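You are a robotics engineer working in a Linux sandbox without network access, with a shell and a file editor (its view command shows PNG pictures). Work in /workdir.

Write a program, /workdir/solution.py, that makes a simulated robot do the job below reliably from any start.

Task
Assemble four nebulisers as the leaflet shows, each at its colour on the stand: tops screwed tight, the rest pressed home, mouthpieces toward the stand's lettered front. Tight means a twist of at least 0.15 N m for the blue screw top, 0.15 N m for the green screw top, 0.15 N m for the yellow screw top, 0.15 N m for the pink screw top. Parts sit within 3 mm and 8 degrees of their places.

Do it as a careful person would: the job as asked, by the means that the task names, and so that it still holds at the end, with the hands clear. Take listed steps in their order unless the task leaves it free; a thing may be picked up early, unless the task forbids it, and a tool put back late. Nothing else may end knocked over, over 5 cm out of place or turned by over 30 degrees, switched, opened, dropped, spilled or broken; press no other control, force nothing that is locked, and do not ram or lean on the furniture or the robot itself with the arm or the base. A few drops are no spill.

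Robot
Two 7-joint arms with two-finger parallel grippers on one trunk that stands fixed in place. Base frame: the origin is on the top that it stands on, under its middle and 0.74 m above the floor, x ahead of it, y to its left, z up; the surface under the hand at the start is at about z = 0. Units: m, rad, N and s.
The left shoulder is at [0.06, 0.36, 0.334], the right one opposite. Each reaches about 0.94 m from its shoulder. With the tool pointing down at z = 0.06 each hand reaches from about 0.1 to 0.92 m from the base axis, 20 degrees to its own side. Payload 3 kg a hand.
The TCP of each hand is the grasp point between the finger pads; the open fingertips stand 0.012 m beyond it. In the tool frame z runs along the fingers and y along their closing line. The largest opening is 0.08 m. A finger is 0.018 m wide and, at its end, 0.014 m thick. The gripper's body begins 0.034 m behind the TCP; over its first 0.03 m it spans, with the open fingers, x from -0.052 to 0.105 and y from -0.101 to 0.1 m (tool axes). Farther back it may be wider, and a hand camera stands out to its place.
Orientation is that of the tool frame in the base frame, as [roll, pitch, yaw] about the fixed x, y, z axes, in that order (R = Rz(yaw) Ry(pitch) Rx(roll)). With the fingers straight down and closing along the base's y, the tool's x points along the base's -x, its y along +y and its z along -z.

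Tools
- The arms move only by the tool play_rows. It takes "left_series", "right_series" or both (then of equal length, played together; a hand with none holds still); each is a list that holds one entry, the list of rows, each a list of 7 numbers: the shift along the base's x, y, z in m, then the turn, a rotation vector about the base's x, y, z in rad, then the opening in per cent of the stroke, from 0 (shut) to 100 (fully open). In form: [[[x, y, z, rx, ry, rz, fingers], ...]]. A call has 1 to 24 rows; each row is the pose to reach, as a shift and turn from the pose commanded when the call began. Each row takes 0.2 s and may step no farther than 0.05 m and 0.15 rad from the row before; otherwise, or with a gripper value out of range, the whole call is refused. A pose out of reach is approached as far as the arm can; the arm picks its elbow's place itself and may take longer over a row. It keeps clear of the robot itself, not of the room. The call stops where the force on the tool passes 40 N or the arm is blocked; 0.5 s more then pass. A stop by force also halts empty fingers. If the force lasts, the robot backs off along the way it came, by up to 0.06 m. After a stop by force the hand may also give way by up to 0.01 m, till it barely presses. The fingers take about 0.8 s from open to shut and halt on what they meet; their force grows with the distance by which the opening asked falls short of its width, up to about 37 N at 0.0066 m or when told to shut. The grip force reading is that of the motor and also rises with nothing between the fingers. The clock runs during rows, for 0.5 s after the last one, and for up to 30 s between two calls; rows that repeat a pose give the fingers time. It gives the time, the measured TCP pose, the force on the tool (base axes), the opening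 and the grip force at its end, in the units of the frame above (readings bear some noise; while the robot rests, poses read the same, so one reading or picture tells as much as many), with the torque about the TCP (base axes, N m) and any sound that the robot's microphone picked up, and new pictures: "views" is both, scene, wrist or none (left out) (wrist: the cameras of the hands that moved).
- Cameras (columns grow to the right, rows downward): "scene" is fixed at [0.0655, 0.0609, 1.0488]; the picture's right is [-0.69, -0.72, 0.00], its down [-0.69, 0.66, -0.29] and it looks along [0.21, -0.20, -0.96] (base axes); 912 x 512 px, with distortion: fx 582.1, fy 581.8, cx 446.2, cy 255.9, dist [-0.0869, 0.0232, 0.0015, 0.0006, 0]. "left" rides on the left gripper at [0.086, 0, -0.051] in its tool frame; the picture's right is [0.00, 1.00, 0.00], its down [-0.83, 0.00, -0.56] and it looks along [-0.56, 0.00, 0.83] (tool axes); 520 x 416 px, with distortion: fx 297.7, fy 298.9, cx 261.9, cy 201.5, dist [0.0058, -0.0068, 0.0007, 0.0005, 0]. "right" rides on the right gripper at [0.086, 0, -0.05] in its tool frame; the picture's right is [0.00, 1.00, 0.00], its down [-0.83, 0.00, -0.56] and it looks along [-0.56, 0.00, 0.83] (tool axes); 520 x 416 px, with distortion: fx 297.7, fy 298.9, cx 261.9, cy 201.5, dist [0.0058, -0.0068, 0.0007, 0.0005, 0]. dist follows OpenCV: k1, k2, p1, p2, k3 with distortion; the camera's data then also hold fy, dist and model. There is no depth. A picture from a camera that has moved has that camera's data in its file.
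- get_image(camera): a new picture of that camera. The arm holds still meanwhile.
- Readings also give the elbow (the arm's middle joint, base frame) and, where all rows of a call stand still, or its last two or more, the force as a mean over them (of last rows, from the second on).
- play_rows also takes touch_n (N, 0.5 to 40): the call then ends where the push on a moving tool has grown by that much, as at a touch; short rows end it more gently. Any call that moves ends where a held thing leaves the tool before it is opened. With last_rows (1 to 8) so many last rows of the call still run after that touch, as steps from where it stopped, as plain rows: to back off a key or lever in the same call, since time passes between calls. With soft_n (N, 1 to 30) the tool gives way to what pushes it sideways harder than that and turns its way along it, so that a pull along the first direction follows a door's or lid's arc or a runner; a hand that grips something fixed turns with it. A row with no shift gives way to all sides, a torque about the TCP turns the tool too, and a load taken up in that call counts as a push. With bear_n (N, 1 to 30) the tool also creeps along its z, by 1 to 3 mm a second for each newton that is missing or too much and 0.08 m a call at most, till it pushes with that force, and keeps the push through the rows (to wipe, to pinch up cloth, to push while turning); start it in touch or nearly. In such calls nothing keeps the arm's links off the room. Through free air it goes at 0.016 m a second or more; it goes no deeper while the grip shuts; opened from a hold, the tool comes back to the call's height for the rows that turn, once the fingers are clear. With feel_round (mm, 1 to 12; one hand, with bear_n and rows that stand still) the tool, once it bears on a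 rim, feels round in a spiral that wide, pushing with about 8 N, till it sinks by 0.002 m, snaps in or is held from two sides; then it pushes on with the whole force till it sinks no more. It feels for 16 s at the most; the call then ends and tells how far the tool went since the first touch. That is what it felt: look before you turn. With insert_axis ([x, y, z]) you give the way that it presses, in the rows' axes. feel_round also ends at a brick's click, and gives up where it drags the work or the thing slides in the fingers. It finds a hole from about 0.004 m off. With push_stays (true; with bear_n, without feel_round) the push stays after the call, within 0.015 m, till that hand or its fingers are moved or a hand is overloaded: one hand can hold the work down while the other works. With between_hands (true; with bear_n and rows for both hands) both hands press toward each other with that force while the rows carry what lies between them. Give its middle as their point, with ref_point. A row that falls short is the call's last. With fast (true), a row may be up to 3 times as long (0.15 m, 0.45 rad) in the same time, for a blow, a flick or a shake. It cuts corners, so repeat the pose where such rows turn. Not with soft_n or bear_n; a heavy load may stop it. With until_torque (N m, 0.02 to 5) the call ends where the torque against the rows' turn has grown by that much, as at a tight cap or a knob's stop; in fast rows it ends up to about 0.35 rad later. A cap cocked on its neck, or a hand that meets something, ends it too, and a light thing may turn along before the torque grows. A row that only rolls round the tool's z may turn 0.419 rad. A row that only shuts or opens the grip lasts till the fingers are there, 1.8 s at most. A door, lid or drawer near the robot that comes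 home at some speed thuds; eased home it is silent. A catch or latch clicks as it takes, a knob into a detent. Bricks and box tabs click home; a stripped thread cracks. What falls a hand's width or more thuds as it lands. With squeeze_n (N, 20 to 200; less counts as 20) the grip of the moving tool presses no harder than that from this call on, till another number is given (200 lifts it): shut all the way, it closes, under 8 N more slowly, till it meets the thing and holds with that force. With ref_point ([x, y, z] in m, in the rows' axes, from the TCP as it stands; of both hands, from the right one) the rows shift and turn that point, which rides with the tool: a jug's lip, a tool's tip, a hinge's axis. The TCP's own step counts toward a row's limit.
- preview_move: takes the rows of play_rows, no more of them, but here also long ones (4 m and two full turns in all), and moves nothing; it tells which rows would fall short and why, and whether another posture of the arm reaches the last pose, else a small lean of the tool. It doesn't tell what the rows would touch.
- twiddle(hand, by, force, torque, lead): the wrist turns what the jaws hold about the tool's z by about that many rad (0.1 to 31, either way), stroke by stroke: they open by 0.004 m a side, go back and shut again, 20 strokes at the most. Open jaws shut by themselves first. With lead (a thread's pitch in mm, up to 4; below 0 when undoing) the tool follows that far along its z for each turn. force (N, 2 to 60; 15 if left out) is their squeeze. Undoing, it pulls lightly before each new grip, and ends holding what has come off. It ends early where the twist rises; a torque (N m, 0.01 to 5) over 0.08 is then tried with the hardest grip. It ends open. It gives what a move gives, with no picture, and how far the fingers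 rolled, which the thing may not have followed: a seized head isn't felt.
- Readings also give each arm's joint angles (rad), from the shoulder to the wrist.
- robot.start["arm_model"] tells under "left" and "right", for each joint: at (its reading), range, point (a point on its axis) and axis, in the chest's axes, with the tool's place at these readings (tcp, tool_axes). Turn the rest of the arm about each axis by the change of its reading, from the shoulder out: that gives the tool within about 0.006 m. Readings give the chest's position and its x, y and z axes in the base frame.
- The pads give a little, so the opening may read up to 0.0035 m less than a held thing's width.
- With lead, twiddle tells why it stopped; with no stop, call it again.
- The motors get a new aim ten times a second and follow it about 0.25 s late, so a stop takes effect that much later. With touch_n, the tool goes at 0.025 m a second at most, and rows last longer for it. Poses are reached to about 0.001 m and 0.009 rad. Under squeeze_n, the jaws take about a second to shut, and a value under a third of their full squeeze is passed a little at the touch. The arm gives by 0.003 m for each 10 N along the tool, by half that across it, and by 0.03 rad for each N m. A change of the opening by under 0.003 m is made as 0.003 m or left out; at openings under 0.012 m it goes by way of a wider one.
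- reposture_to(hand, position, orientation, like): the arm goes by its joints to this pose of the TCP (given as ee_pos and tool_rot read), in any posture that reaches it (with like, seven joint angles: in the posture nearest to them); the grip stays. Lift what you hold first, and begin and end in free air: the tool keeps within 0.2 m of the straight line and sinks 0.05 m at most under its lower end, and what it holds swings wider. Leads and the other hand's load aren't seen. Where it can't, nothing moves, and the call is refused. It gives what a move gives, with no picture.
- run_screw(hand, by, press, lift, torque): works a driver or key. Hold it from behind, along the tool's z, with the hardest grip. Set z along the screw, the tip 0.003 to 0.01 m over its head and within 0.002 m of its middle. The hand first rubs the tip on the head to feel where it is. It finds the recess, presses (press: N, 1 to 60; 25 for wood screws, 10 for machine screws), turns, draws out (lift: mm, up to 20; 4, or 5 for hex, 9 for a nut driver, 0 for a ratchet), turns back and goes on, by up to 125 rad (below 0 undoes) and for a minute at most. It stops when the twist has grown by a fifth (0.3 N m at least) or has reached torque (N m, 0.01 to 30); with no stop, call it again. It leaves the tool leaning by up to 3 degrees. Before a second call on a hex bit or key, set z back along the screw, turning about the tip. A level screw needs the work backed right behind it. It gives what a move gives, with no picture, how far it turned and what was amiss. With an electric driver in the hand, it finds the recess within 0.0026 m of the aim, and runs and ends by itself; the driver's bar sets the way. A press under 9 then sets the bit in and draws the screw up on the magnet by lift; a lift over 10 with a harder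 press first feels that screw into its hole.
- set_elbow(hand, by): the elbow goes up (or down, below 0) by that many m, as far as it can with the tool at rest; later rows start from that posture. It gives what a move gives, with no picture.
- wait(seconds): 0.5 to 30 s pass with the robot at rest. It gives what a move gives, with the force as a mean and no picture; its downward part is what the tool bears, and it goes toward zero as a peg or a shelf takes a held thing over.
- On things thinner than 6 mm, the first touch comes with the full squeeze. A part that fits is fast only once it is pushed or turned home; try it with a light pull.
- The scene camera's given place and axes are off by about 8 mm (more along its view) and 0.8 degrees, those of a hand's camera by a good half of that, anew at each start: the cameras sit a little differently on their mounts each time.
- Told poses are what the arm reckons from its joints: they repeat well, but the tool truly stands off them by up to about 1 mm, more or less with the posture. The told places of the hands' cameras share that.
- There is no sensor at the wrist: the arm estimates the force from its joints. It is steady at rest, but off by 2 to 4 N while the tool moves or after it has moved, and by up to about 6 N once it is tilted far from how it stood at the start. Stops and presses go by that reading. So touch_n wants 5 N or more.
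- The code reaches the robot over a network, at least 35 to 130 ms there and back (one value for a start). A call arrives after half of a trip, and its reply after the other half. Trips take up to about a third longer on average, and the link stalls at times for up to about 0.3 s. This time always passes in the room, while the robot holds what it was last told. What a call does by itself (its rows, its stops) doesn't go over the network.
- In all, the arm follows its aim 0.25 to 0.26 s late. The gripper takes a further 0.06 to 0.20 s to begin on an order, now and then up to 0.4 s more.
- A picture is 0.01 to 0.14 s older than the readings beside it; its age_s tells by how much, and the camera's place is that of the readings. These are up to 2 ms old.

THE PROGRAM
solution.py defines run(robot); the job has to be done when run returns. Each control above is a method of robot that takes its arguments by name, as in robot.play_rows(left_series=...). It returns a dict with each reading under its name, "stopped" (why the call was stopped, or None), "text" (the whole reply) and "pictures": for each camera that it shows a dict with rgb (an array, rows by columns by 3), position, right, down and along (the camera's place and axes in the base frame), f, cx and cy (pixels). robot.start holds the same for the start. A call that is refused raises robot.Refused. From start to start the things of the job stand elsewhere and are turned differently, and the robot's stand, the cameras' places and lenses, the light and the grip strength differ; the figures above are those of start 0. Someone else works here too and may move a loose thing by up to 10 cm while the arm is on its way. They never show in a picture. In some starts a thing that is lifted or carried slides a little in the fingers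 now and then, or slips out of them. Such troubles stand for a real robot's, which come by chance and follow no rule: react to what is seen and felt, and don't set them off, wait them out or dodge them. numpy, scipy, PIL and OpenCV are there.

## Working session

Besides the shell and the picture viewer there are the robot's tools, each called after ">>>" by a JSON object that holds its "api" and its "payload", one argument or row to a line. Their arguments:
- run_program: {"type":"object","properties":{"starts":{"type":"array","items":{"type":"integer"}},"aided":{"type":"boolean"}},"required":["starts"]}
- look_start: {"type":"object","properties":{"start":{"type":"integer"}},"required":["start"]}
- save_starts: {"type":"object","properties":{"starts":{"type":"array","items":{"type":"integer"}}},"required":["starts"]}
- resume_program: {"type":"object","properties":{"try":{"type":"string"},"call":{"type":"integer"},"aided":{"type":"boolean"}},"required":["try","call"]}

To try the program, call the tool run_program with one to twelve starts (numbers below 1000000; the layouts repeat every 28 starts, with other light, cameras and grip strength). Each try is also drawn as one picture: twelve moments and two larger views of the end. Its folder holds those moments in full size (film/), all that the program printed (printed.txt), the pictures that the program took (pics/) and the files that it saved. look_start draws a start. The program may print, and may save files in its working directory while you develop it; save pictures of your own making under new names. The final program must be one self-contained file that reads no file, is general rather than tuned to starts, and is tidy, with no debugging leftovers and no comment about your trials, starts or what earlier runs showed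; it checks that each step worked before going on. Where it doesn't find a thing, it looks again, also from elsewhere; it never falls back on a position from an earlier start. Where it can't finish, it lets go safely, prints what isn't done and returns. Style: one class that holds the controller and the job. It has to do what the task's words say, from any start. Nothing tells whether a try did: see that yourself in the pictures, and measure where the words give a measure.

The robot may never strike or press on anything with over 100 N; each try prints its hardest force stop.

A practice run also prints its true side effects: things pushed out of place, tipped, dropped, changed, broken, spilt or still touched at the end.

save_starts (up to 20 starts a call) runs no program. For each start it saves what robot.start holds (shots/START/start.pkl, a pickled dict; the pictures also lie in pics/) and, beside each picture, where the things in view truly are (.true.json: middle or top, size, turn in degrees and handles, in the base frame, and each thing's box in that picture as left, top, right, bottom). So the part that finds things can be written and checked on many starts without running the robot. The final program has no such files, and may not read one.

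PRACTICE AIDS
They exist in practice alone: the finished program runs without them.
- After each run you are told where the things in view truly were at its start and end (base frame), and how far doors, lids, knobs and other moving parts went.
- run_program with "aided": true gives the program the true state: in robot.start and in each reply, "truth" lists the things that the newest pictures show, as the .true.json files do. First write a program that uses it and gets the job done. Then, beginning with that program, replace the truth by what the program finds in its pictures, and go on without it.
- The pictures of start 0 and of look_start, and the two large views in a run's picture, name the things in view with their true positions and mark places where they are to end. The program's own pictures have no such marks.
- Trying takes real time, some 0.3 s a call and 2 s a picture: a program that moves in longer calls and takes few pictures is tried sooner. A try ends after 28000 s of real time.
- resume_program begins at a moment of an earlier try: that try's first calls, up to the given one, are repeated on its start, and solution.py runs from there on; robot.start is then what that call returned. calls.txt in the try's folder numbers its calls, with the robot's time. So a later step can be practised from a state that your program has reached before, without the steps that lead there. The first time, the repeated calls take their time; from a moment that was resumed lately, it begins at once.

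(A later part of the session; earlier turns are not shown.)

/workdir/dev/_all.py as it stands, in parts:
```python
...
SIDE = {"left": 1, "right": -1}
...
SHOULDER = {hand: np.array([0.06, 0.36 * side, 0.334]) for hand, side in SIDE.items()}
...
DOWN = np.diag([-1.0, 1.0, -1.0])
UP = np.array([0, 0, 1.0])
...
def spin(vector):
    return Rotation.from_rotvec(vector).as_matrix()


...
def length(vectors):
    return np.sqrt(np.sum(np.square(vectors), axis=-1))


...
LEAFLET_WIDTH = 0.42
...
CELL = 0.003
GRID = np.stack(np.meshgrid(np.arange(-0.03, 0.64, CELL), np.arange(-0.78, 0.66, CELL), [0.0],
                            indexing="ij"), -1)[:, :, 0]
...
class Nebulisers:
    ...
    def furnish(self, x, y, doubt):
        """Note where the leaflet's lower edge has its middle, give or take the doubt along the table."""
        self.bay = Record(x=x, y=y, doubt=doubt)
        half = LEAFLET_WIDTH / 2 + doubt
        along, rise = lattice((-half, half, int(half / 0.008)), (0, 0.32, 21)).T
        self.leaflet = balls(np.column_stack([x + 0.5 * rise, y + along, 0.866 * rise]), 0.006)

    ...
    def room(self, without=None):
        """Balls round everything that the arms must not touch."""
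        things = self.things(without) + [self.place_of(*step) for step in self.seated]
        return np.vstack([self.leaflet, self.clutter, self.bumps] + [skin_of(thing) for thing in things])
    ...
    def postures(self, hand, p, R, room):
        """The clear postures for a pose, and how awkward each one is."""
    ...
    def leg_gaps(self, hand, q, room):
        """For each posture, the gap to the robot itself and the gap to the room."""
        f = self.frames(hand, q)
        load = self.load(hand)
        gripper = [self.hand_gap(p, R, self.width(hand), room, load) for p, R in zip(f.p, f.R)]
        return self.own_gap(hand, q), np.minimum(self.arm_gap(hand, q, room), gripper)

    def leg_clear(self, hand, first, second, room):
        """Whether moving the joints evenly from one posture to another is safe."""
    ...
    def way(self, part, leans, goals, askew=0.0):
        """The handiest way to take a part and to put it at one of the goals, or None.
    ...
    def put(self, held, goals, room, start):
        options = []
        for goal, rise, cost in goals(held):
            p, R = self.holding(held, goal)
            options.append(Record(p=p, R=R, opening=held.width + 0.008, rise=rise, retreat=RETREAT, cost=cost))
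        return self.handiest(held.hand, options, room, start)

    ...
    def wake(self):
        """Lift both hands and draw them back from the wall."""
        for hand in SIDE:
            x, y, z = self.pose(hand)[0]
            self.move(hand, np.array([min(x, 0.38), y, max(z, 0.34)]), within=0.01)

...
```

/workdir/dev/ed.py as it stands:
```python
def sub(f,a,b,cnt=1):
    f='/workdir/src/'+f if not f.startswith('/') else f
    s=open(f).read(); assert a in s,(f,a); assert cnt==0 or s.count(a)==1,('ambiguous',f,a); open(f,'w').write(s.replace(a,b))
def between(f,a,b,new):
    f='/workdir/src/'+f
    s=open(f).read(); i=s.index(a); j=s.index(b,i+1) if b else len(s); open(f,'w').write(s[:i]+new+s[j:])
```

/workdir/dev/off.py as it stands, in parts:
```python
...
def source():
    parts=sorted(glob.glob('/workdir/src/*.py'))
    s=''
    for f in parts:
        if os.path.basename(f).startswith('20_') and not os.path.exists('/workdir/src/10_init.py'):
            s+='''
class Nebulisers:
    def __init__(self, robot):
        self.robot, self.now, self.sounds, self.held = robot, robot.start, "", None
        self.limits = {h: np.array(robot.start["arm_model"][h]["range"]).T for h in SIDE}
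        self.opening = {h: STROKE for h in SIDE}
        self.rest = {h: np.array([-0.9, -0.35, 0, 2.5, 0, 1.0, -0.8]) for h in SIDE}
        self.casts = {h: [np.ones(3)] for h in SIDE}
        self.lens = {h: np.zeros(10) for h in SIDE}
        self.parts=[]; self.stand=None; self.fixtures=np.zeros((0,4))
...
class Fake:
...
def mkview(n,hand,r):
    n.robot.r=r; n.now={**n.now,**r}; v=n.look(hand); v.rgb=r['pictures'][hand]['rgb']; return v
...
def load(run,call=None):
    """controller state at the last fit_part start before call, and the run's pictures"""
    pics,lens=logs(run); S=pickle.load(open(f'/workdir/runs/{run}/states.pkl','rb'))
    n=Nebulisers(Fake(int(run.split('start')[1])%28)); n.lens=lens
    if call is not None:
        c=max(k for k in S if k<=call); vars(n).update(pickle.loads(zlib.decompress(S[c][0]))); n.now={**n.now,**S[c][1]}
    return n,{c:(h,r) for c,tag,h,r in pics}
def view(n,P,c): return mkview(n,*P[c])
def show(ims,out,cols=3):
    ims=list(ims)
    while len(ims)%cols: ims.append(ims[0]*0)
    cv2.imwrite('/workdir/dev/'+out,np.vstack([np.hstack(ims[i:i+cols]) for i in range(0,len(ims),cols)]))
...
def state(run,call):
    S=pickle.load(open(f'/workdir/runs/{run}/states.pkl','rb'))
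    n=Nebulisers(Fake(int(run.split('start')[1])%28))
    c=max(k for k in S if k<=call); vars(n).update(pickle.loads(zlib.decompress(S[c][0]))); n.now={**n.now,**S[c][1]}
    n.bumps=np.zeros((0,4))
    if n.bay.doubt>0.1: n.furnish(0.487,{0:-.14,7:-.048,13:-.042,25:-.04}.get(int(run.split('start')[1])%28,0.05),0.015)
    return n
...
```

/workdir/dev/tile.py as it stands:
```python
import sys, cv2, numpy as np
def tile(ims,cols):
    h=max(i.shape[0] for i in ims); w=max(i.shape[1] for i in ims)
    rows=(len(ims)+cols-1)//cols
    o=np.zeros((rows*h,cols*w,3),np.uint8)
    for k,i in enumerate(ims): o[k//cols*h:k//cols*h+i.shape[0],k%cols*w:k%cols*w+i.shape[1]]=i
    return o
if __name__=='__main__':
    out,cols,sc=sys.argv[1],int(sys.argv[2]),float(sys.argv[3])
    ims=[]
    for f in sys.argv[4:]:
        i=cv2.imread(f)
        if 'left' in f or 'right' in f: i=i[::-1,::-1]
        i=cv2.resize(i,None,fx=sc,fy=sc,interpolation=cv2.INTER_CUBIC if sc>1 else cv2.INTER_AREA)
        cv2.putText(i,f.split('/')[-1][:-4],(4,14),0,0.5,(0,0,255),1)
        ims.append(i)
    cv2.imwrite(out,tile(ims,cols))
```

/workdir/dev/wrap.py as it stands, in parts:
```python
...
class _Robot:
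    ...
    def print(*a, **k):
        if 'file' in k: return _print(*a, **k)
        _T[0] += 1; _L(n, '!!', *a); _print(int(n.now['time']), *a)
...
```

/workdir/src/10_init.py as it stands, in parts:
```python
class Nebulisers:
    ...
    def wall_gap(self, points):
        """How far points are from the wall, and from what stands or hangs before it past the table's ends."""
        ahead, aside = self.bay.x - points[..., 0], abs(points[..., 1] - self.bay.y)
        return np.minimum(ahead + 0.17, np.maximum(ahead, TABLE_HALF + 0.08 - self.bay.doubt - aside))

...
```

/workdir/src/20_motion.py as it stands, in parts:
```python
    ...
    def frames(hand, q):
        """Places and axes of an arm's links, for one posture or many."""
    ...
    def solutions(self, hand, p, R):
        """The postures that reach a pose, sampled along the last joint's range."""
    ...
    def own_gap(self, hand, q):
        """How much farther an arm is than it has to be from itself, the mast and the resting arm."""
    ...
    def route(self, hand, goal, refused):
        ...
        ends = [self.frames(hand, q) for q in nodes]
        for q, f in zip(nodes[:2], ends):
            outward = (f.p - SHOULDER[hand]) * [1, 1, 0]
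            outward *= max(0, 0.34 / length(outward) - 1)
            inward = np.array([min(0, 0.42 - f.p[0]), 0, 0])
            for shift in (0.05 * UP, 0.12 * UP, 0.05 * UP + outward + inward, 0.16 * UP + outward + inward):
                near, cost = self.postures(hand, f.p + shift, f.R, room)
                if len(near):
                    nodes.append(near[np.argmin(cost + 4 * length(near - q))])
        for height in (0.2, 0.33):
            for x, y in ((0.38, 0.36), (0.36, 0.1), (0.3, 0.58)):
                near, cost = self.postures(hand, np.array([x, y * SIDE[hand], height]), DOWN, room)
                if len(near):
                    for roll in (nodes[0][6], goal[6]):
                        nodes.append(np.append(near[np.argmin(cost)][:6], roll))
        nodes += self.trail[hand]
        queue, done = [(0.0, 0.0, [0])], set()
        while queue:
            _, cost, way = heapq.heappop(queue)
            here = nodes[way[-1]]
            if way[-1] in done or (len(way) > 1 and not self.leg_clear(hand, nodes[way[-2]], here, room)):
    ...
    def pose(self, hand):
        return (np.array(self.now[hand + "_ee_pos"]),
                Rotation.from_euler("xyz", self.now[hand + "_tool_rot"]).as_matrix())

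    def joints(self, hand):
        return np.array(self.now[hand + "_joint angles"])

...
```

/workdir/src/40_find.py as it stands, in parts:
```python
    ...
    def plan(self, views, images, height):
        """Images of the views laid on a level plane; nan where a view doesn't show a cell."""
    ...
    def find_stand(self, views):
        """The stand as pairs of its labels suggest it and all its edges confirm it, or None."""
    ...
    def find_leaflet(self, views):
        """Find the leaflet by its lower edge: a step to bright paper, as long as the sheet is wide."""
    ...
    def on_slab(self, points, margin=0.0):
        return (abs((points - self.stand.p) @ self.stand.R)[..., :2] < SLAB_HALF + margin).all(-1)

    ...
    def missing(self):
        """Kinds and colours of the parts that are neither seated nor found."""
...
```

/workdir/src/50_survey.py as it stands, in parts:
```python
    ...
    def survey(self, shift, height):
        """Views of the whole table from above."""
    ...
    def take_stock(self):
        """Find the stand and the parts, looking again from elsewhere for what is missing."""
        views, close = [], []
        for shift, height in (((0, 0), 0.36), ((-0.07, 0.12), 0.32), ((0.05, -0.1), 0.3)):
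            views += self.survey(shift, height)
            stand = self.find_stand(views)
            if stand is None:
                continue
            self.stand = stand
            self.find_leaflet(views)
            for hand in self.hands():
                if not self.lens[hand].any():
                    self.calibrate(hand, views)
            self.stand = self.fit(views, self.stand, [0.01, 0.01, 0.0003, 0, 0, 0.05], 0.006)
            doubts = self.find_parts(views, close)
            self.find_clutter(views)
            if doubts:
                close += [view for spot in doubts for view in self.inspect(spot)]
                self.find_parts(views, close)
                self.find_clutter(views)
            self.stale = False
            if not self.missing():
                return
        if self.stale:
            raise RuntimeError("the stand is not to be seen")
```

View /workdir/dev/b.png

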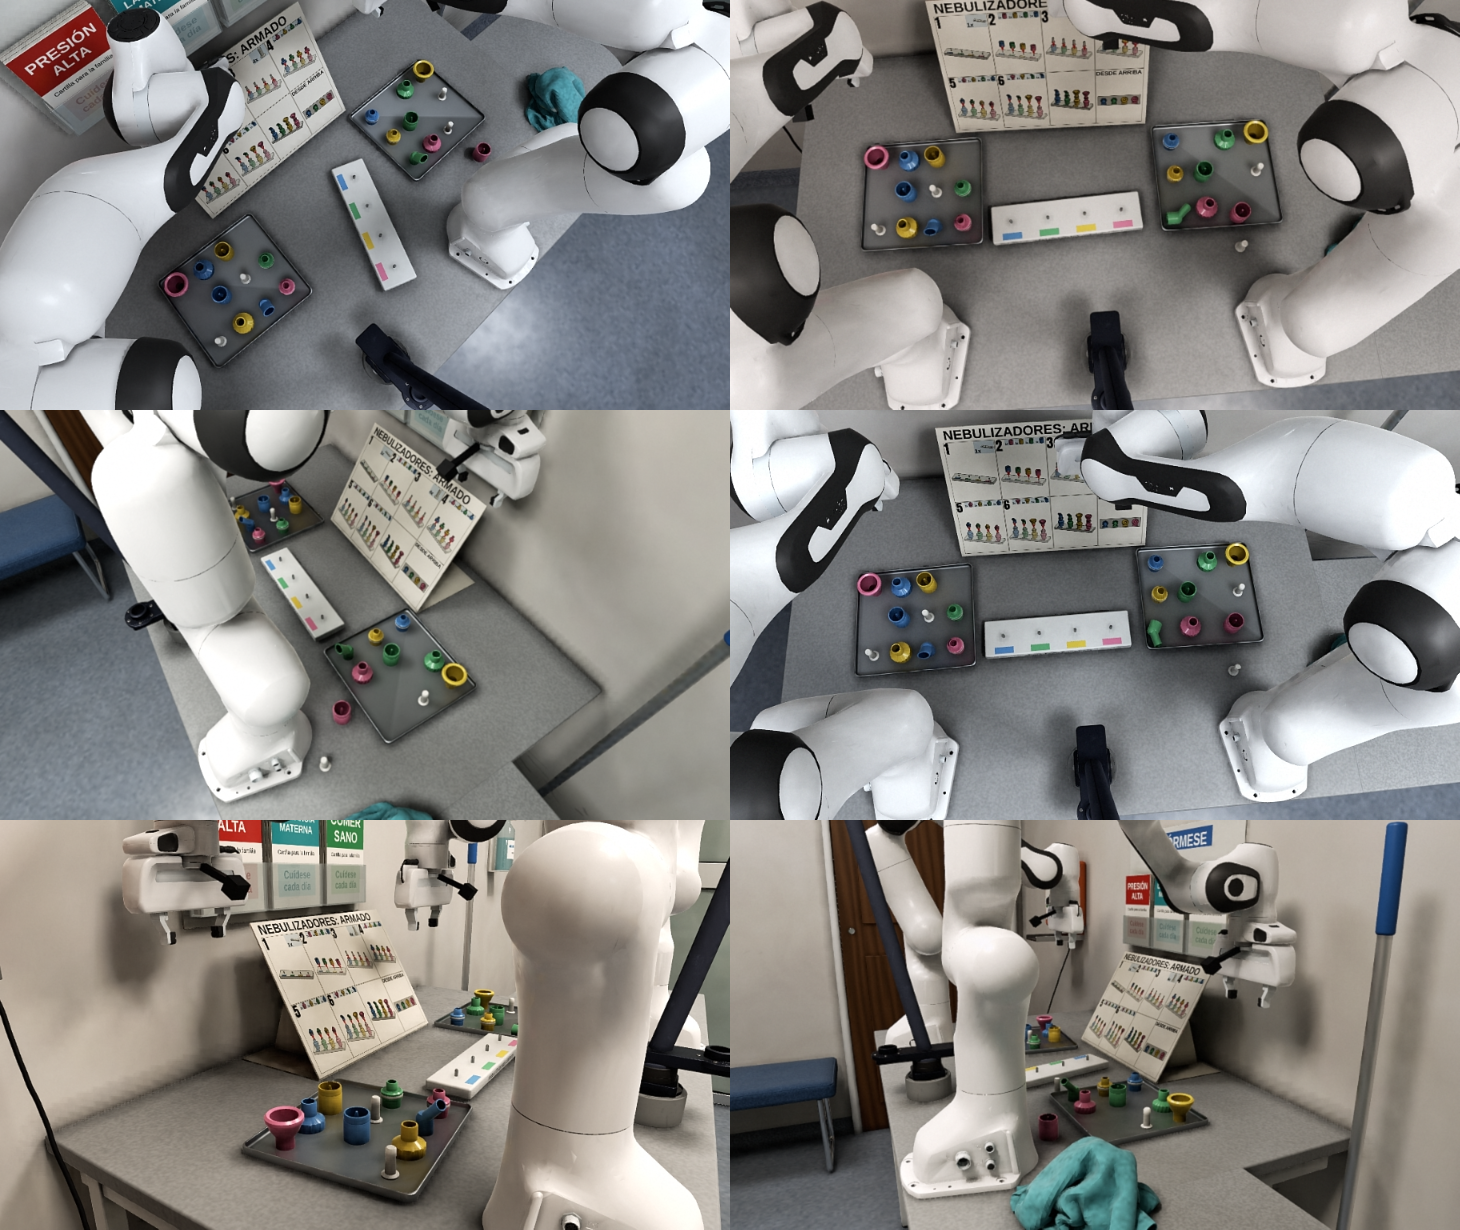

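View /workdir/dev/a.png

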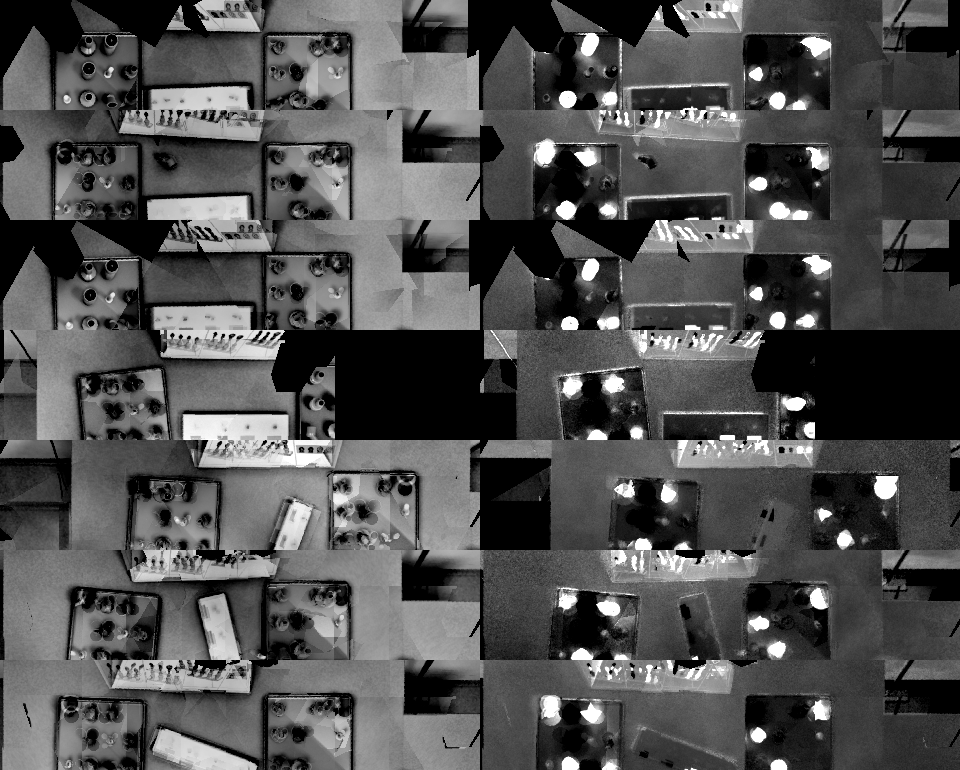

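```bash
cd /workdir && python - <<'E'
exec(open('/workdir/dev/ed.py').read())
between('40_find.py','    def find_leaflet(self, views):','    def open_cells','''    def find_leaflet(self, views):
        """Find the leaflet by its two lower corners, where bright paper has the darker table before and beside it."""
        layers = self.plan(views, [np.log(view.signals["white"] + 10) for view in views], 0)
        layers = ndimage.correlate(layers, np.full((1, 5, 5), 1 / 25))
        corners = []
        for side in (1, -1):
            steps = layers - np.maximum(np.roll(layers, 7, axis=1), np.roll(layers, -7 * side, axis=2))
            step = np.nansum(steps, 0) / (np.isfinite(steps).sum(0) + 0.2) * ~self.on_slab(GRID, 0.03)
            corners.append(np.roll(step, -side * int(LEAFLET_WIDTH / 2 / CELL - 3), axis=1))
        score = np.minimum(*[ndimage.maximum_filter(step, (11, 3)) for step in corners])
        if score.max() > 0.08:
            row, column = np.unravel_index(score.argmax(), score.shape)
            rows = np.arange(row - 5, row + 6)
            nearer = min(rows[step.take(rows, 0, mode="clip")[:, column].argmax()] for step in corners)
            self.furnish(GRID[nearer, 0, 0] - 4 * CELL, GRID[0, column, 1], 0.015)
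        self.dbg = score, corners

''')
E
cat > /tmp/t9.py <<'E'
exec(open('/workdir/dev/off.py').read())
import warnings; warnings.simplefilter('ignore')
ims=[]
def mosaic(n,V,name):
    n.stand=n.find_stand(V) or n.stand
    n.furnish(0.44,-0.04,0.14); t=time.time()
    n.find_leaflet(V); sc,co=n.dbg
    row,col=np.unravel_index(sc.argmax(),sc.shape); s2=sc.copy(); s2[max(0,row-14):row+15,max(0,col-10):col+11]=0
    print(name,len(V),vars(n.bay),'best %.2f second %.2f'%(sc.max(),s2.max()),'%.1fs'%(time.time()-t))
    L=n.plan(V,[np.log(v.signals['white']+10) for v in V],0); m=np.nanmedian(L,0); base=np.nanmedian(m)
    im=cv2.cvtColor(np.clip(np.nan_to_num(128+200*(m-base)),0,255).astype(np.uint8),cv2.COLOR_GRAY2BGR)
    i=int((n.bay.x+0.03)/CELL); j=lambda y:int((y+0.78)/CELL)
    cv2.line(im,(j(n.bay.y-.21),i),(j(n.bay.y+.21),i),(0,0,255),1)
    ims.append(cv2.resize(im[::-1,::-1][20:100],None,fx=1.5,fy=1.5))
for s,lo,hi in ((29,0,36),(29,222,261),(29,283,323),(38,0,36),(41,0,25),(41,0,70)):
    n,P=load(f'032_start{s}',10**5); cs=[c for c in sorted(P) if lo<=c<=hi]; V=[view(n,P,c) for c in cs]; V=[view(n,P,c) for c in cs]
    mosaic(n,V,s)
for s in (0,1,7,10,20,21):
    pics,lens=pickle.load(open(f'/workdir/runs/018_start{s}/log.pkl','rb'))
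    n=Nebulisers(Fake(s)); V=[mkview(n,h,r) for t,h,r in pics if t=='survey']; V=[mkview(n,h,r) for t,h,r in pics if t=='survey']; mosaic(n,V,s)
show(ims,'a.png',2)
E
python /tmp/t9.py; grep -h "stock cpu" runs/032_start{38,41}/trace.txt | cut -c1-130; python - <<'E'
import json,glob
for s in (0,1,7,10,13,20,21):
    for f in glob.glob(f'/workdir/shots/{s}/pics/*scene.true.json'):
        d=json.load(open(f)); d=d if isinstance(d,list) else d.get('things',d)
        print(s,[ (q['name'],q.get('centre'),q.get('yaw')) for q in d if 'leaf' in q['name'] or 'card' in q['name']])
E
```

```text
29 6 {'x': np.float64(0.2369999999999999), 'y': np.float64(0.6540000000000012), 'doubt': 0.015} best 0.33 second 0.26 0.1s
29 10 {'x': np.float64(0.4829999999999999), 'y': np.float64(0.09000000000000075), 'doubt': 0.015} best 0.41 second 0.28 0.2s
29 11 {'x': np.float64(0.5159999999999998), 'y': np.float64(0.07800000000000074), 'doubt': 0.015} best 0.49 second 0.35 0.2s
38 6 {'x': np.float64(0.2369999999999999), 'y': np.float64(0.6480000000000012), 'doubt': 0.015} best 0.25 second 0.19 0.1s
41 5 {'x': np.float64(-0.021000000000000005), 'y': np.float64(0.22200000000000086), 'doubt': 0.015} best 0.24 second 0.17 0.1s
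41 17 {'x': np.float64(0.4979999999999998), 'y': np.float64(-0.05099999999999938), 'doubt': 0.015} best 0.27 second 0.24 0.3s
0 10 {'x': np.float64(0.023999999999999976), 'y': np.float64(-0.23699999999999954), 'doubt': 0.015} best 0.32 second 0.24 0.2s
1 10 {'x': np.float64(0.21299999999999994), 'y': np.float64(0.6180000000000012), 'doubt': 0.015} best 0.41 second 0.32 0.2s
7 10 {'x': np.float64(0.48899999999999977), 'y': np.float64(-0.047999999999999376), 'doubt': 0.015} best 0.58 second 0.41 0.2s
10 10 {'x': np.float64(0.48599999999999977), 'y': np.float64(0.04800000000000071), 'doubt': 0.015} best 0.54 second 0.31 0.2s
20 10 {'x': np.float64(0.45899999999999985), 'y': np.float64(0.6480000000000012), 'doubt': 0.015} best 0.32 second 0.29 0.2s
21 10 {'x': np.float64(0.20099999999999993), 'y': np.float64(0.6090000000000011), 'doubt': 0.015} best 0.38 second 0.33 0.2s
 173  310.9 stock cpu 91 None stand [284.1  52.8  21.5] tilt 0.0 yaw -89.2 sc 0.67/813 bay 0.483 0.051 missing [] gcup:0.98 ymas:0
 175  315.9 stock cpu 93 None stand [289.  -42.3  21.8] tilt 0.0 yaw -89.9 sc 0.75/681 bay 0.495 -0.033 missing [] pmas:0.94 gcup:
0 []
1 []
7 []
10 []
13 []
20 []
21 []
```

View /workdir/dev/a.png

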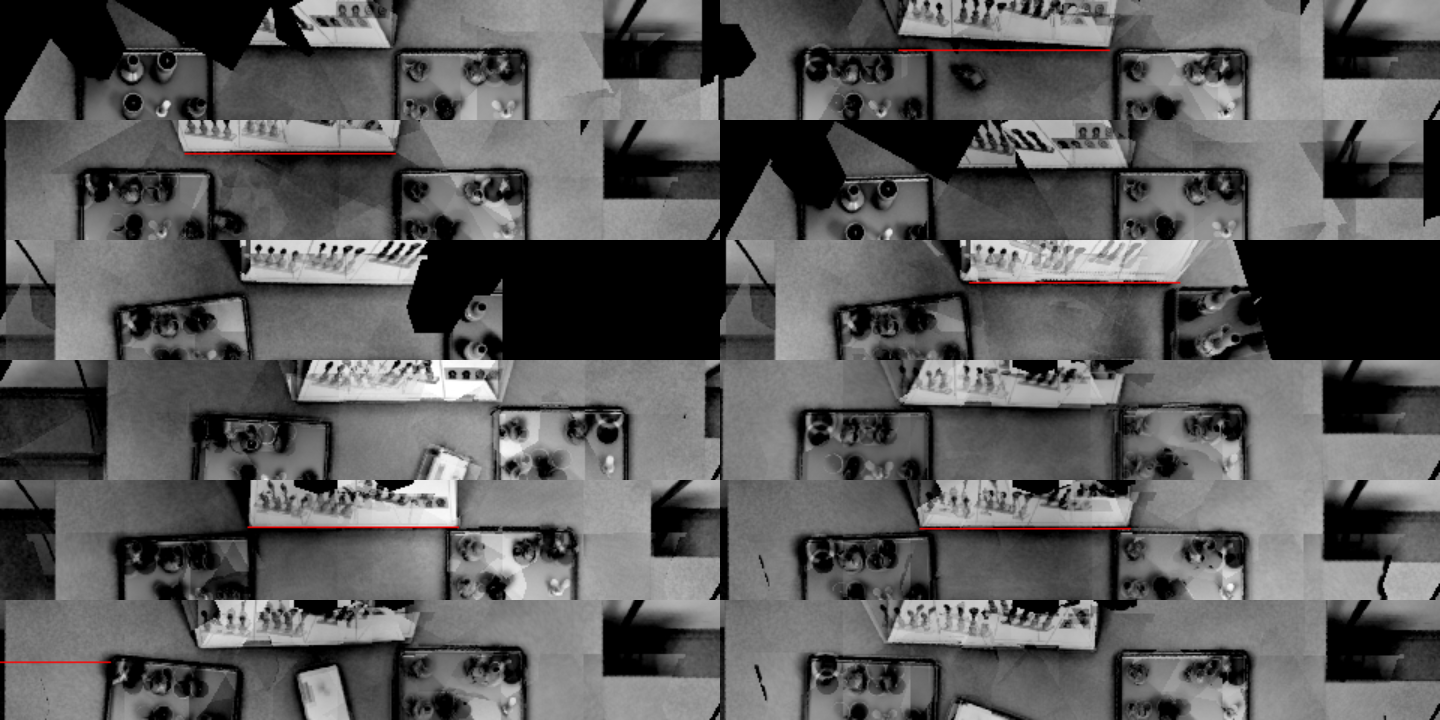

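```bash
cd /workdir && python - <<'E'
exec(open('/workdir/dev/ed.py').read())
between('40_find.py','    def find_leaflet(self, views):','    def open_cells','''    def find_leaflet(self, views):
        """Find the leaflet by its lower edge and corners, where the bright paper meets the darker table."""
        layers = self.plan(views, [np.log(view.signals["white"] + 10) for view in views], 0)
        layers = ndimage.correlate(layers, np.full((1, 5, 5), 1 / 25))
        half, steps = int(LEAFLET_WIDTH / 2 / CELL) - 3, []
        for side in (1, -1, 0):
            outside = np.roll(layers, 7, axis=1)
            step = layers - (np.maximum(outside, np.roll(layers, -7 * side, axis=2)) if side else outside)
            step = np.nansum(step, 0) / (np.isfinite(step).sum(0) + 0.2) * ~self.on_slab(GRID, 0.03)
            steps.append(np.roll(step, -side * half, axis=1))
        *corners, edge = [ndimage.maximum_filter(step, (9, 3)) for step in steps]
        ahead = (GRID[..., 0] > 0.35) & (abs(GRID[..., 1]) < 0.3)
        score = np.minimum(np.minimum(*corners), ndimage.percentile_filter(edge, 15, (1, 2 * half))) * ahead
        if score.max() > 0.08:
            row, column = np.unravel_index(score.argmax(), score.shape)
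            nearer = min(step[row - 4:row + 5, column].argmax() for step in steps[:2]) + row - 4
            self.furnish(GRID[nearer, 0, 0] - 4 * CELL, GRID[0, column, 1], 0.015)
        self.dbg = score, corners

''')
E
python /tmp/t9.py | sed 's/np.float64//g; s/\([0-9]\.[0-9][0-9][0-9]\)[0-9]*/\1/g'
```

```text
29 6 {'x': (0.347), 'y': (0.051), 'doubt': 0.015} best 0.08 second 0.05 0.2s
29 10 {'x': (0.482), 'y': (0.090), 'doubt': 0.015} best 0.41 second 0.16 0.2s
29 11 {'x': (0.515), 'y': (0.078), 'doubt': 0.015} best 0.49 second 0.15 0.3s
38 6 {'x': (0.347), 'y': (0.003), 'doubt': 0.015} best 0.09 second 0.06 0.2s
41 5 {'x': 0.44, 'y': -0.04, 'doubt': 0.14} best 0.06 second 0.05 0.1s
41 17 {'x': (0.497), 'y': (-0.050), 'doubt': 0.015} best 0.27 second 0.13 0.4s
0 10 {'x': (0.494), 'y': (-0.134), 'doubt': 0.015} best 0.21 second 0.07 0.2s
1 10 {'x': (0.488), 'y': (0.069), 'doubt': 0.015} best 0.32 second 0.10 0.2s
7 10 {'x': (0.488), 'y': (-0.047), 'doubt': 0.015} best 0.58 second 0.07 0.2s
10 10 {'x': (0.485), 'y': (0.048), 'doubt': 0.015} best 0.54 second 0.17 0.2s
20 10 {'x': (0.479), 'y': (0.057), 'doubt': 0.015} best 0.23 second 0.04 0.2s
21 10 {'x': (0.482), 'y': (0.114), 'doubt': 0.015} best 0.33 second 0.07 0.2s
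```

View /workdir/dev/a.png

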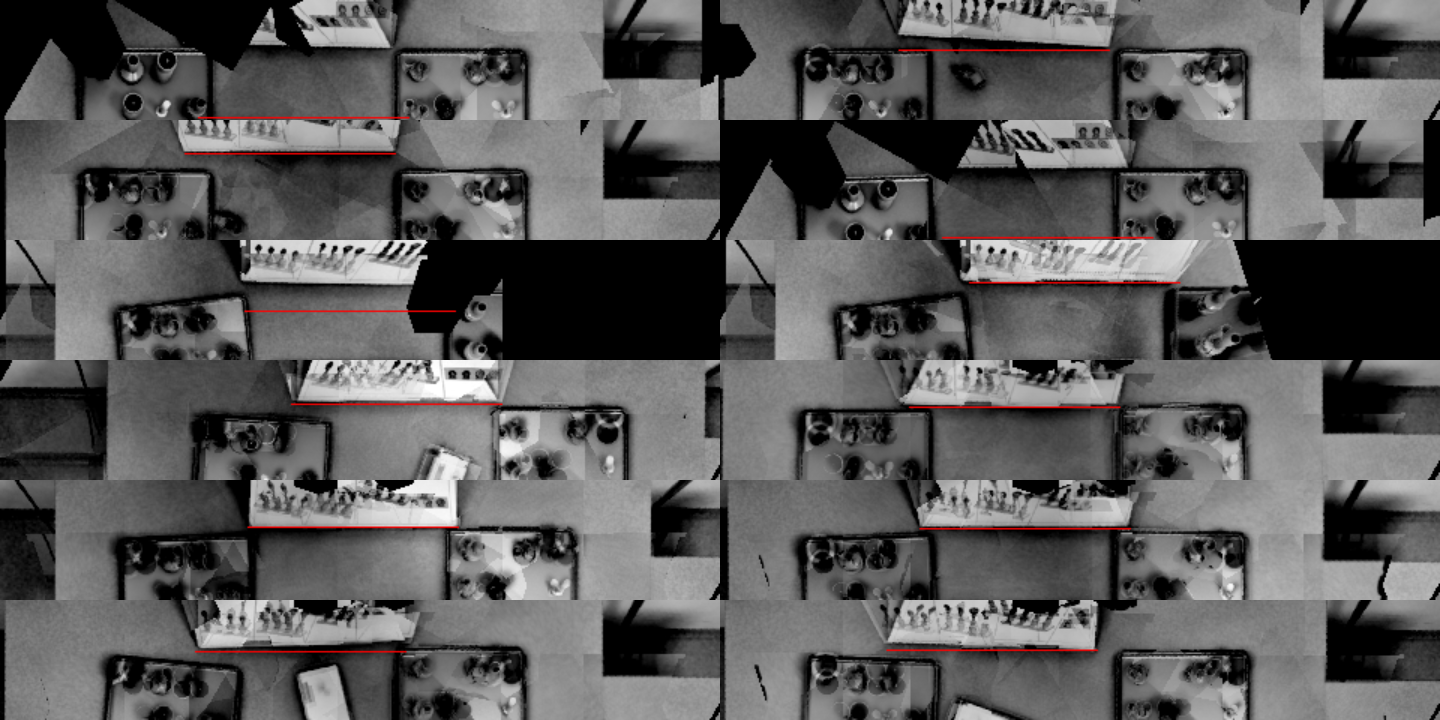

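```bash
cd /workdir && python - <<'E'
exec(open('/workdir/dev/ed.py').read())
sub('40_find.py','        self.dbg = score, corners\n','')
sub('40_find.py','if score.max() > 0.08:','if score.max() > 0.14:')
sub('10_init.py','TABLE_HALF + 0.08 - self.bay.doubt - aside','TABLE_HALF + 0.065 - self.bay.doubt / 4 - aside')
sub('10_init.py','np.array([-0.9, -0.35, 0, 2.5, 0, 1.0, -0.8])','np.array([-0.9, -0.62, 0, 2.7, 0, 1.06, -0.8])')
sub('20_motion.py','((0.38, 0.36), (0.36, 0.1), (0.3, 0.58))','((0.36, 0.33), (0.34, 0.1), (0.27, 0.57))')
sub('50_survey.py','if not self.missing():','if not self.missing() and self.bay.doubt < 0.1:')
E
cat > /tmp/t10.py <<'E'
exec(open('/workdir/dev/off.py').read())
class Sim(Fake):
    class Refused(Exception): pass
def sim(n):
    def call(control,**a):
        if control=='reposture_to':
            h=a['hand']; q=np.array(a['like'])
        elif control=='play_rows':
            h=[x for x in SIDE if x+'_series' in a][0]; row=np.array(a[h+'_series'][0][-1]); p,R=n.pose(h); p=p+row[:3]; R=spin(row[3:6])@R
            S=n.solutions(h,p,R); q=S[np.argmin(length(S-n.joints(h)))] if len(S) else n.joints(h)
        else: return None
        f=n.frames(h,q); n.legs+=1
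        n.now={**n.now,h+'_joint angles':q.tolist(),h+'_ee_pos':f.p.tolist(),h+'_tool_rot':Rotation.from_matrix(f.R).as_euler('xyz').tolist()}
    n.call=call; n.legs=0; n.look=lambda h:Record(at=n.pose(h)[0])
if __name__=='__main__':
  for s in range(0,28,2):
    n=Nebulisers(Sim(s)); sim(n)
    if s==0:
        f=n.frames('left',n.rest['left']); print(f.p,f.R[:,2],f.elbow,n.own_gap('left',n.rest['left']))
    r=n.route; fails=[]
    def route(h,g,ref):
        w=r(h,g,ref)
        if w is None: fails.append((h,np.round(n.joints(h),2).tolist(),np.round(g,2).tolist()))
        return w
    n.route=route
    t=time.time(); n.wake(); V=n.survey((0,0),0.36); print(s,len(V),n.legs,fails[:2],'%.0fs'%(time.time()-t))
E
python /tmp/t10.py
```

```text
[0.28 0.63 0.32] [ 0.  0. -1.] [-0.01  0.27  0.64] 0.16026804981513715
0 10 18 [] 1s
2 10 19 [] 1s
4 10 18 [] 1s
6 10 18 [] 1s
8 10 18 [] 1s
10 10 19 [] 1s
12 10 19 [] 1s
14 10 18 [] 1s
16 10 19 [] 1s
18 10 18 [] 1s
20 10 18 [] 1s
22 10 19 [] 1s
24 10 18 [] 1s
26 10 18 [] 1s
```

```bash
cd /workdir && cat > /tmp/t11.py <<'E'
exec(open('/workdir/dev/off.py').read())
n=state('032_start29',362); h='left'
n.rest={h:np.array([-0.9, -0.62, 0, 2.7, 0, 1.06, -0.8]) for h in SIDE}
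q0=n.joints(h); g=np.array([1.88, 0.66, -1.63, 2.93, 1.25, 0.7, -0.94]); room=n.room()
print(q0,n.pose(h)[0],n.frames(h,g).p,n.frames(h,g).elbow)
print(n.route(h,g,[]))
print(n.route(h,n.rest[h],[]))
print(n.leg_gaps(h,np.array([q0,g]),room))
f=n.frames(h,g)
for dz in (0,-0.035,-0.07,0.05):
    q,c=n.postures(h,f.p+dz*UP,f.R,room); o=np.argsort(c)[:6]; print(dz,len(q)); print(np.column_stack([q[o],c[o]]))
part=[p for p in n.parts if (p.kind,p.colour)==('cup','blue')][0]
w=n.way(part,(0,0.2,-0.2),partial(n.seat_goals,'cup','blue')); print(w.take.q,w.take.cost,w.put.q,w.put.cost)
E
python /tmp/t11.py
```

```text
[-0.07  0.08 -0.51  2.88  0.04  0.2  -1.14] [0.34 0.56 0.07] [0.36 0.39 0.1 ] [0.08 0.15 0.59]
None
[array([-0.07,  0.08, -0.51,  2.88,  0.04,  0.2 , -1.14]), array([-0.9 , -0.62,  0.  ,  2.7 ,  0.  ,  1.06, -0.8 ])]
(array([0.11, 0.06]), array([0.03, 0.04]))
0 46
[[-1.23 -0.52  1.45  2.94  1.14  0.58 -0.88  0.9 ]
 [-1.26 -0.65  1.51  2.93  1.24  0.69 -0.94  0.9 ]
 [-1.19 -0.43  1.39  2.96  1.04  0.5  -0.82  0.99]
 [-1.28 -0.86  1.56  2.92  1.37  0.89 -1.    1.08]
 [-1.14 -0.37  1.32  2.97  0.95  0.44 -0.76  1.15]
 [ 1.88  0.65 -1.63  2.93  1.24  0.69 -0.94  1.19]]
-0.035 80
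[[ 1.47  0.27 -1.27  2.93  1.09  0.29 -0.88  0.7 ]
 [ 1.42  0.22 -1.24  2.94  1.    0.24 -0.82  0.72]
 [ 1.52  0.33 -1.3   2.91  1.18  0.35 -0.94  0.75]
 [ 1.37  0.18 -1.22  2.95  0.92  0.21 -0.76  0.82]
 [ 1.58  0.44 -1.33  2.9   1.29  0.44 -1.    0.85]
 [ 1.33  0.15 -1.19  2.96  0.83  0.18 -0.7   0.97]]
-0.07 103
[[ 0.13  0.22 -0.01  2.92  0.86  0.   -0.76  0.2 ]
 [-0.32  0.22 -0.01  2.92 -0.85 -0.    0.51  0.21]
 [ 0.08  0.22  0.03  2.93  0.78 -0.01 -0.7   0.21]
 [ 0.19  0.23 -0.05  2.91  0.94  0.01 -0.82  0.22]
 [-0.27  0.22 -0.04  2.93 -0.77 -0.01  0.45  0.23]
 [-0.38  0.23  0.03  2.91 -0.93  0.01  0.57  0.23]]
0.05 30
[[-1.1  -0.89  1.28  2.94  1.14  0.96 -0.88  0.98]
 [-1.03 -0.77  1.2   2.96  1.04  0.85 -0.82  1.02]
 [-0.97 -0.68  1.12  2.97  0.95  0.77 -0.76  1.14]
 [-0.9  -0.61  1.03  2.98  0.86  0.71 -0.7   1.34]
 [ 2.05  0.89 -1.86  2.94  1.14  0.96 -0.88  1.56]
 [ 0.59 -0.55 -0.92  2.99 -0.76  0.65  0.39  1.56]]
[ 1.88  0.66 -1.63  2.93  1.25  0.7  -0.94] 2.1499059544538075 [ 2.63  0.57 -1.52  2.95  1.32  0.59 -0.63] 2.1322045926124695
```

```bash
cd /workdir && python - <<'E'
exec(open('/workdir/dev/ed.py').read())
sub('20_motion.py','''                    nodes.append(near[np.argmin(cost + 4 * length(near - q))])
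''','''                    nodes.append(near[np.argmin(cost + 4 * length(near - q))])
            # At the highest of these poses the elbow may also swing round to where it is most at ease.
            for between in np.linspace(nodes[-1], near[np.argmin(cost)], 4)[1:] if len(near) else []:
                nodes.append(near[np.argmin(length(near - between))])
''')
E
cat > /tmp/t11.py <<'E'
exec(open('/workdir/dev/off.py').read())
n=state('032_start29',362); h='left'
n.rest={h:np.array([-0.9, -0.62, 0, 2.7, 0, 1.06, -0.8]) for h in SIDE}
for g in ([1.88, 0.66, -1.63, 2.93, 1.25, 0.7, -0.94],[1.88, 0.65, -1.64, 2.93, 1.25, 0.7, -1.72],[1.86, 1.05, -1.55, 2.91, 1.46, 1.06, 0.03],[1.88, 0.65, -1.64, 2.93, 1.24, 0.69, -2.5]):
    t=time.time(); r=n.route(h,np.array(g),[]); print(None if r is None else np.array(r),time.time()-t)
E
python /tmp/t11.py
```

```text
None 0.3535897731781006
None 0.34786224365234375
None 0.33777618408203125
None 0.3545498847961426
```

```bash
cd /workdir && cat > /tmp/t11.py <<'E'
exec(open('/workdir/dev/off.py').read())
n=state('032_start29',362); h='left'
n.rest={h:np.array([-0.9, -0.62, 0, 2.7, 0, 1.06, -0.8]) for h in SIDE}
q=np.array([1.88, 0.66, -1.63, 2.93, 1.25, 0.7, -0.94]); f=n.frames(h,q); room=n.room()
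outward = (f.p - SHOULDER[h]) * [1, 1, 0]
outward *= max(0, 0.34 / length(outward) - 1)
inward=0
def why(a,b):
    Q=np.linspace(a,b,20); p=n.frames(h,Q).p; own,g=n.leg_gaps(h,Q,room)
    return 'clear' if n.leg_clear(h,a,b,room) else 'sink %.3f dev %.3f own %.3f gap %.3f'%(min(p[0,2],p[-1,2])-p[:,2].min(),length(p-np.linspace(p[0],p[-1],20)).max(),own.min(),g.min())
for shift in (0.05 * UP, 0.12 * UP, 0.05 * UP + outward + inward, 0.16 * UP + outward + inward):
    near,cost=n.postures(h,f.p+shift,f.R,room); a=near[np.argmin(cost+4*length(near-q))]; print(shift,len(near),a,why(q,a),why(n.joints(h),a))
for b in np.linspace(a, near[np.argmin(cost)], 4)[1:]:
    c=near[np.argmin(length(near-b))]; print(c,why(a,c),why(n.joints(h),c)); a=c
print(near[np.argsort(near[:,0])][::3])
E
python /tmp/t11.py
```

```text
[0.   0.   0.05] 30 [ 2.05  0.89 -1.86  2.94  1.14  0.96 -0.88] clear sink 0.043 dev 0.122 own 0.037 gap -0.001
[0.   0.   0.12] 56 [ 2.27  0.91 -2.25  2.93  0.78  1.05 -0.7 ] clear sink 0.036 dev 0.134 own 0.034 gap 0.002
[0.04 0.   0.05] 55 [ 1.92  0.69 -1.82  2.83  1.01  0.82 -0.82] clear sink 0.031 dev 0.094 own 0.084 gap -0.003
[0.04 0.   0.16] 57 [ 2.05  0.95 -2.17  2.75  0.81  1.2  -0.76] clear sink 0.033 dev 0.150 own 0.045 gap 0.002
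[ 2.05  0.95 -2.17  2.75  0.81  1.2  -0.76] clear sink 0.033 dev 0.150 own 0.045 gap 0.002
[ 0.26 -0.6  -0.38  2.8  -0.27  0.92  0.09] sink 0.170 dev 0.206 own 0.045 gap 0.031 clear
[-0.06 -0.56 -0.05  2.81 -0.04  0.9  -0.09] clear clear
[[-2.79  0.63  2.66  2.8  -0.35  0.94  0.15]
 [-2.51  0.74  2.38  2.78 -0.57  1.03  0.33]
 [-2.27  0.94  2.17  2.75 -0.8   1.19  0.51]
 [-2.06  1.25  2.04  2.71 -1.02  1.46  0.69]
 [-1.47 -1.58  1.14  2.68  1.18  1.76 -1.06]
 [-1.24 -1.14  1.07  2.72  0.95  1.37 -0.88]
 [-1.02 -0.87  0.91  2.76  0.73  1.14 -0.7 ]
 [-0.77 -0.7   0.68  2.78  0.5   1.   -0.51]
 [-0.48 -0.6   0.39  2.8   0.27  0.93 -0.33]
 [-0.17 -0.56  0.06  2.81  0.04  0.9  -0.15]
 [ 0.15 -0.58 -0.27  2.81 -0.19  0.91  0.03]
 [ 0.45 -0.66 -0.58  2.79 -0.42  0.97  0.21]
 [ 0.71 -0.8  -0.84  2.77 -0.65  1.08  0.39]
 [ 0.94 -1.03 -1.02  2.74 -0.87  1.27  0.57]
 [ 1.16 -1.39 -1.13  2.7  -1.1   1.59  0.75]
 [ 1.76  1.41 -2.01  2.7   1.1   1.6  -1.  ]
 [ 1.98  1.04 -2.11  2.74  0.88  1.28 -0.82]
 [ 2.2   0.81 -2.3   2.77  0.66  1.08 -0.63]
 [ 2.46  0.66 -2.55  2.79  0.43  0.97 -0.45]]
```

```bash
cd /workdir && python - <<'E'
exec(open('/workdir/dev/ed.py').read())
between('20_motion.py','    def route(self, hand, goal, refused):','        queue, done = ','''    def stations(self, hand, ends, room):
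        """Postures by way of which an arm may get from one posture to another."""
        nodes, lifted = [], []

        def add(p, R, like, pull):
            near, cost = self.postures(hand, p, R, room)
            nodes.extend(near[np.argsort(cost + pull * length(near - like))[:1]])

        for q in ends:
            f = self.frames(hand, q)
            outward = (f.p - SHOULDER[hand]) * [1, 1, 0]
            freer = outward * max(0, 0.34 / length(outward) - 1) + [min(0, 0.42 - f.p[0]), 0, 0]
            nodes.append(q)
            for shift in (0.05 * UP, 0.12 * UP, 0.05 * UP + freer, 0.16 * UP + freer):
                add(f.p + shift, f.R, q, 4)
            lifted.append(nodes[-1])
        for q in np.linspace(*lifted, 5)[1:-1]:
            f = self.frames(hand, q)
            add(np.array([min(f.p[0], 0.4), f.p[1], max(f.p[2], 0.24)]), f.R, q, 10)
        for height, (x, y) in product((0.2, 0.33), ((0.36, 0.33), (0.34, 0.1), (0.27, 0.57))):
            add(np.array([x, y * SIDE[hand], height]), DOWN, ends[0], 0)
            nodes[-1:] = [np.append(nodes[-1][:6], q[6]) for q in ends]
        return nodes + list(self.trail[hand])

    def route(self, hand, goal, refused):
        """Postures from the present one to the goal, joined by safe legs other than the refused ones."""
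        room = self.room()
        nodes = [self.joints(hand), goal]
        if not refused and self.leg_clear(hand, *nodes, room):
            return nodes
        nodes += [q for q in self.stations(hand, nodes, room) if q is not nodes[0] and q is not goal]
''')
E
cat > /tmp/t11.py <<'E'
exec(open('/workdir/dev/off.py').read())
n=state('032_start29',362); h='left'
n.rest={h:np.array([-0.9, -0.62, 0, 2.7, 0, 1.06, -0.8]) for h in SIDE}
for g in ([1.88, 0.66, -1.63, 2.93, 1.25, 0.7, -0.94],[1.88, 0.65, -1.64, 2.93, 1.25, 0.7, -1.72],[1.86, 1.05, -1.55, 2.91, 1.46, 1.06, 0.03],[1.88, 0.65, -1.64, 2.93, 1.24, 0.69, -2.5]):
    t=time.time(); r=n.route(h,np.array(g),[]); print(None if r is None else np.column_stack([r,n.frames(h,r).p]),time.time()-t)
E
python /tmp/t11.py; python /tmp/t10.py | tail -3
```

```text
None 0.36580872535705566
None 0.36597108840942383
None 0.34749579429626465
None 0.37282848358154297
22 10 19 [] 1s
24 10 18 [] 1s
26 10 18 [] 1s
```

```bash
cd /workdir && cat > /tmp/t11.py <<'E'
exec(open('/workdir/dev/off.py').read())
n=state('032_start29',362); h='left'
n.rest={h:np.array([-0.9, -0.62, 0, 2.7, 0, 1.06, -0.8]) for h in SIDE}
q=np.array([1.88, 0.66, -1.63, 2.93, 1.25, 0.7, -0.94]); room=n.room()
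def why(a,b):
    Q=np.linspace(a,b,20); p=n.frames(h,Q).p; own,g=n.leg_gaps(h,Q,room)
    return 'clear' if n.leg_clear(h,a,b,room) else 'sink %.3f dev %.3f own %.3f gap %.3f'%(min(p[0,2],p[-1,2])-p[:,2].min(),length(p-np.linspace(p[0],p[-1],20)).max(),own.min(),g.min())
N=n.stations(h,[n.joints(h),q],room)
for i,a in enumerate(N[:14]): print(i,a,n.frames(h,a).p,''.join('x' if n.leg_clear(h,a,b,room) else '.' for b in N))
print(why(N[12],N[9]),why(N[11],N[12]),why(N[10],N[11]))
E
python /tmp/t11.py
```

```text
0 [-0.07  0.08 -0.51  2.88  0.04  0.2  -1.14] [0.34 0.56 0.07] xxxxx.....xx.xxxxxxxxxxxxxxxx.x
1 [-0.17 -0.15 -0.48  2.89 -0.26  0.4  -0.94] [0.34 0.56 0.12] xxxxx.....xx.xxxxxxxxxxxxxxxxxx
2 [-0.3  -0.39 -0.34  2.86 -0.26  0.68 -0.94] [0.34 0.56 0.19] xxxxx.....xx.xxxxxxxxxxxxxxxxxx
3 [-0.17 -0.15 -0.48  2.89 -0.26  0.4  -0.94] [0.34 0.56 0.12] xxxxx.....xx.xxxxxxxxxxxxxxxxxx
4 [-0.3  -0.5  -0.32  2.82 -0.25  0.83 -0.94] [0.34 0.56 0.23] xxxxx.....xx.xxxxxxxxxxxxxxxxxx
5 [ 1.88  0.66 -1.63  2.93  1.25  0.7  -0.94] [0.36 0.39 0.1 ] .....xxxxx..x..................
6 [ 2.05  0.89 -1.86  2.94  1.14  0.96 -0.88] [0.36 0.39 0.15] .....xxxxx..x..................
7 [ 2.27  0.91 -2.25  2.93  0.78  1.05 -0.7 ] [0.36 0.39 0.22] .....xxxxx..x..................
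8 [ 1.92  0.69 -1.82  2.83  1.01  0.82 -0.82] [0.4  0.4  0.15] .....xxxxx..x..................
9 [ 2.05  0.95 -2.17  2.75  0.81  1.2  -0.76] [0.4  0.4  0.26] .....xxxxx..x..................
10 [ 0.15 -0.52 -0.63  2.72 -0.14  1.34 -0.7 ] [0.31 0.47 0.24] xxxxx.....xx.xxxxxxxxxxxxxxxxxx
11 [ 0.3  -0.54 -0.77  2.72 -0.22  1.55 -0.33] [0.26 0.46 0.24] xxxxx.....xx.xxxxxxxxxxxxxxxxxx
12 [ 1.68  0.82 -2.07  2.68  0.46  1.48 -0.88] [0.3  0.47 0.24] .....xxxxx..x..................
13 [-0.72 -0.86  0.99  2.93  0.86  0.99 -1.14] [0.36 0.33 0.2 ] xxxxx.....xx.xxxxxxxxxxxxxxxxxx
clear sink 0.083 dev 0.107 own 0.056 gap 0.040 clear
```

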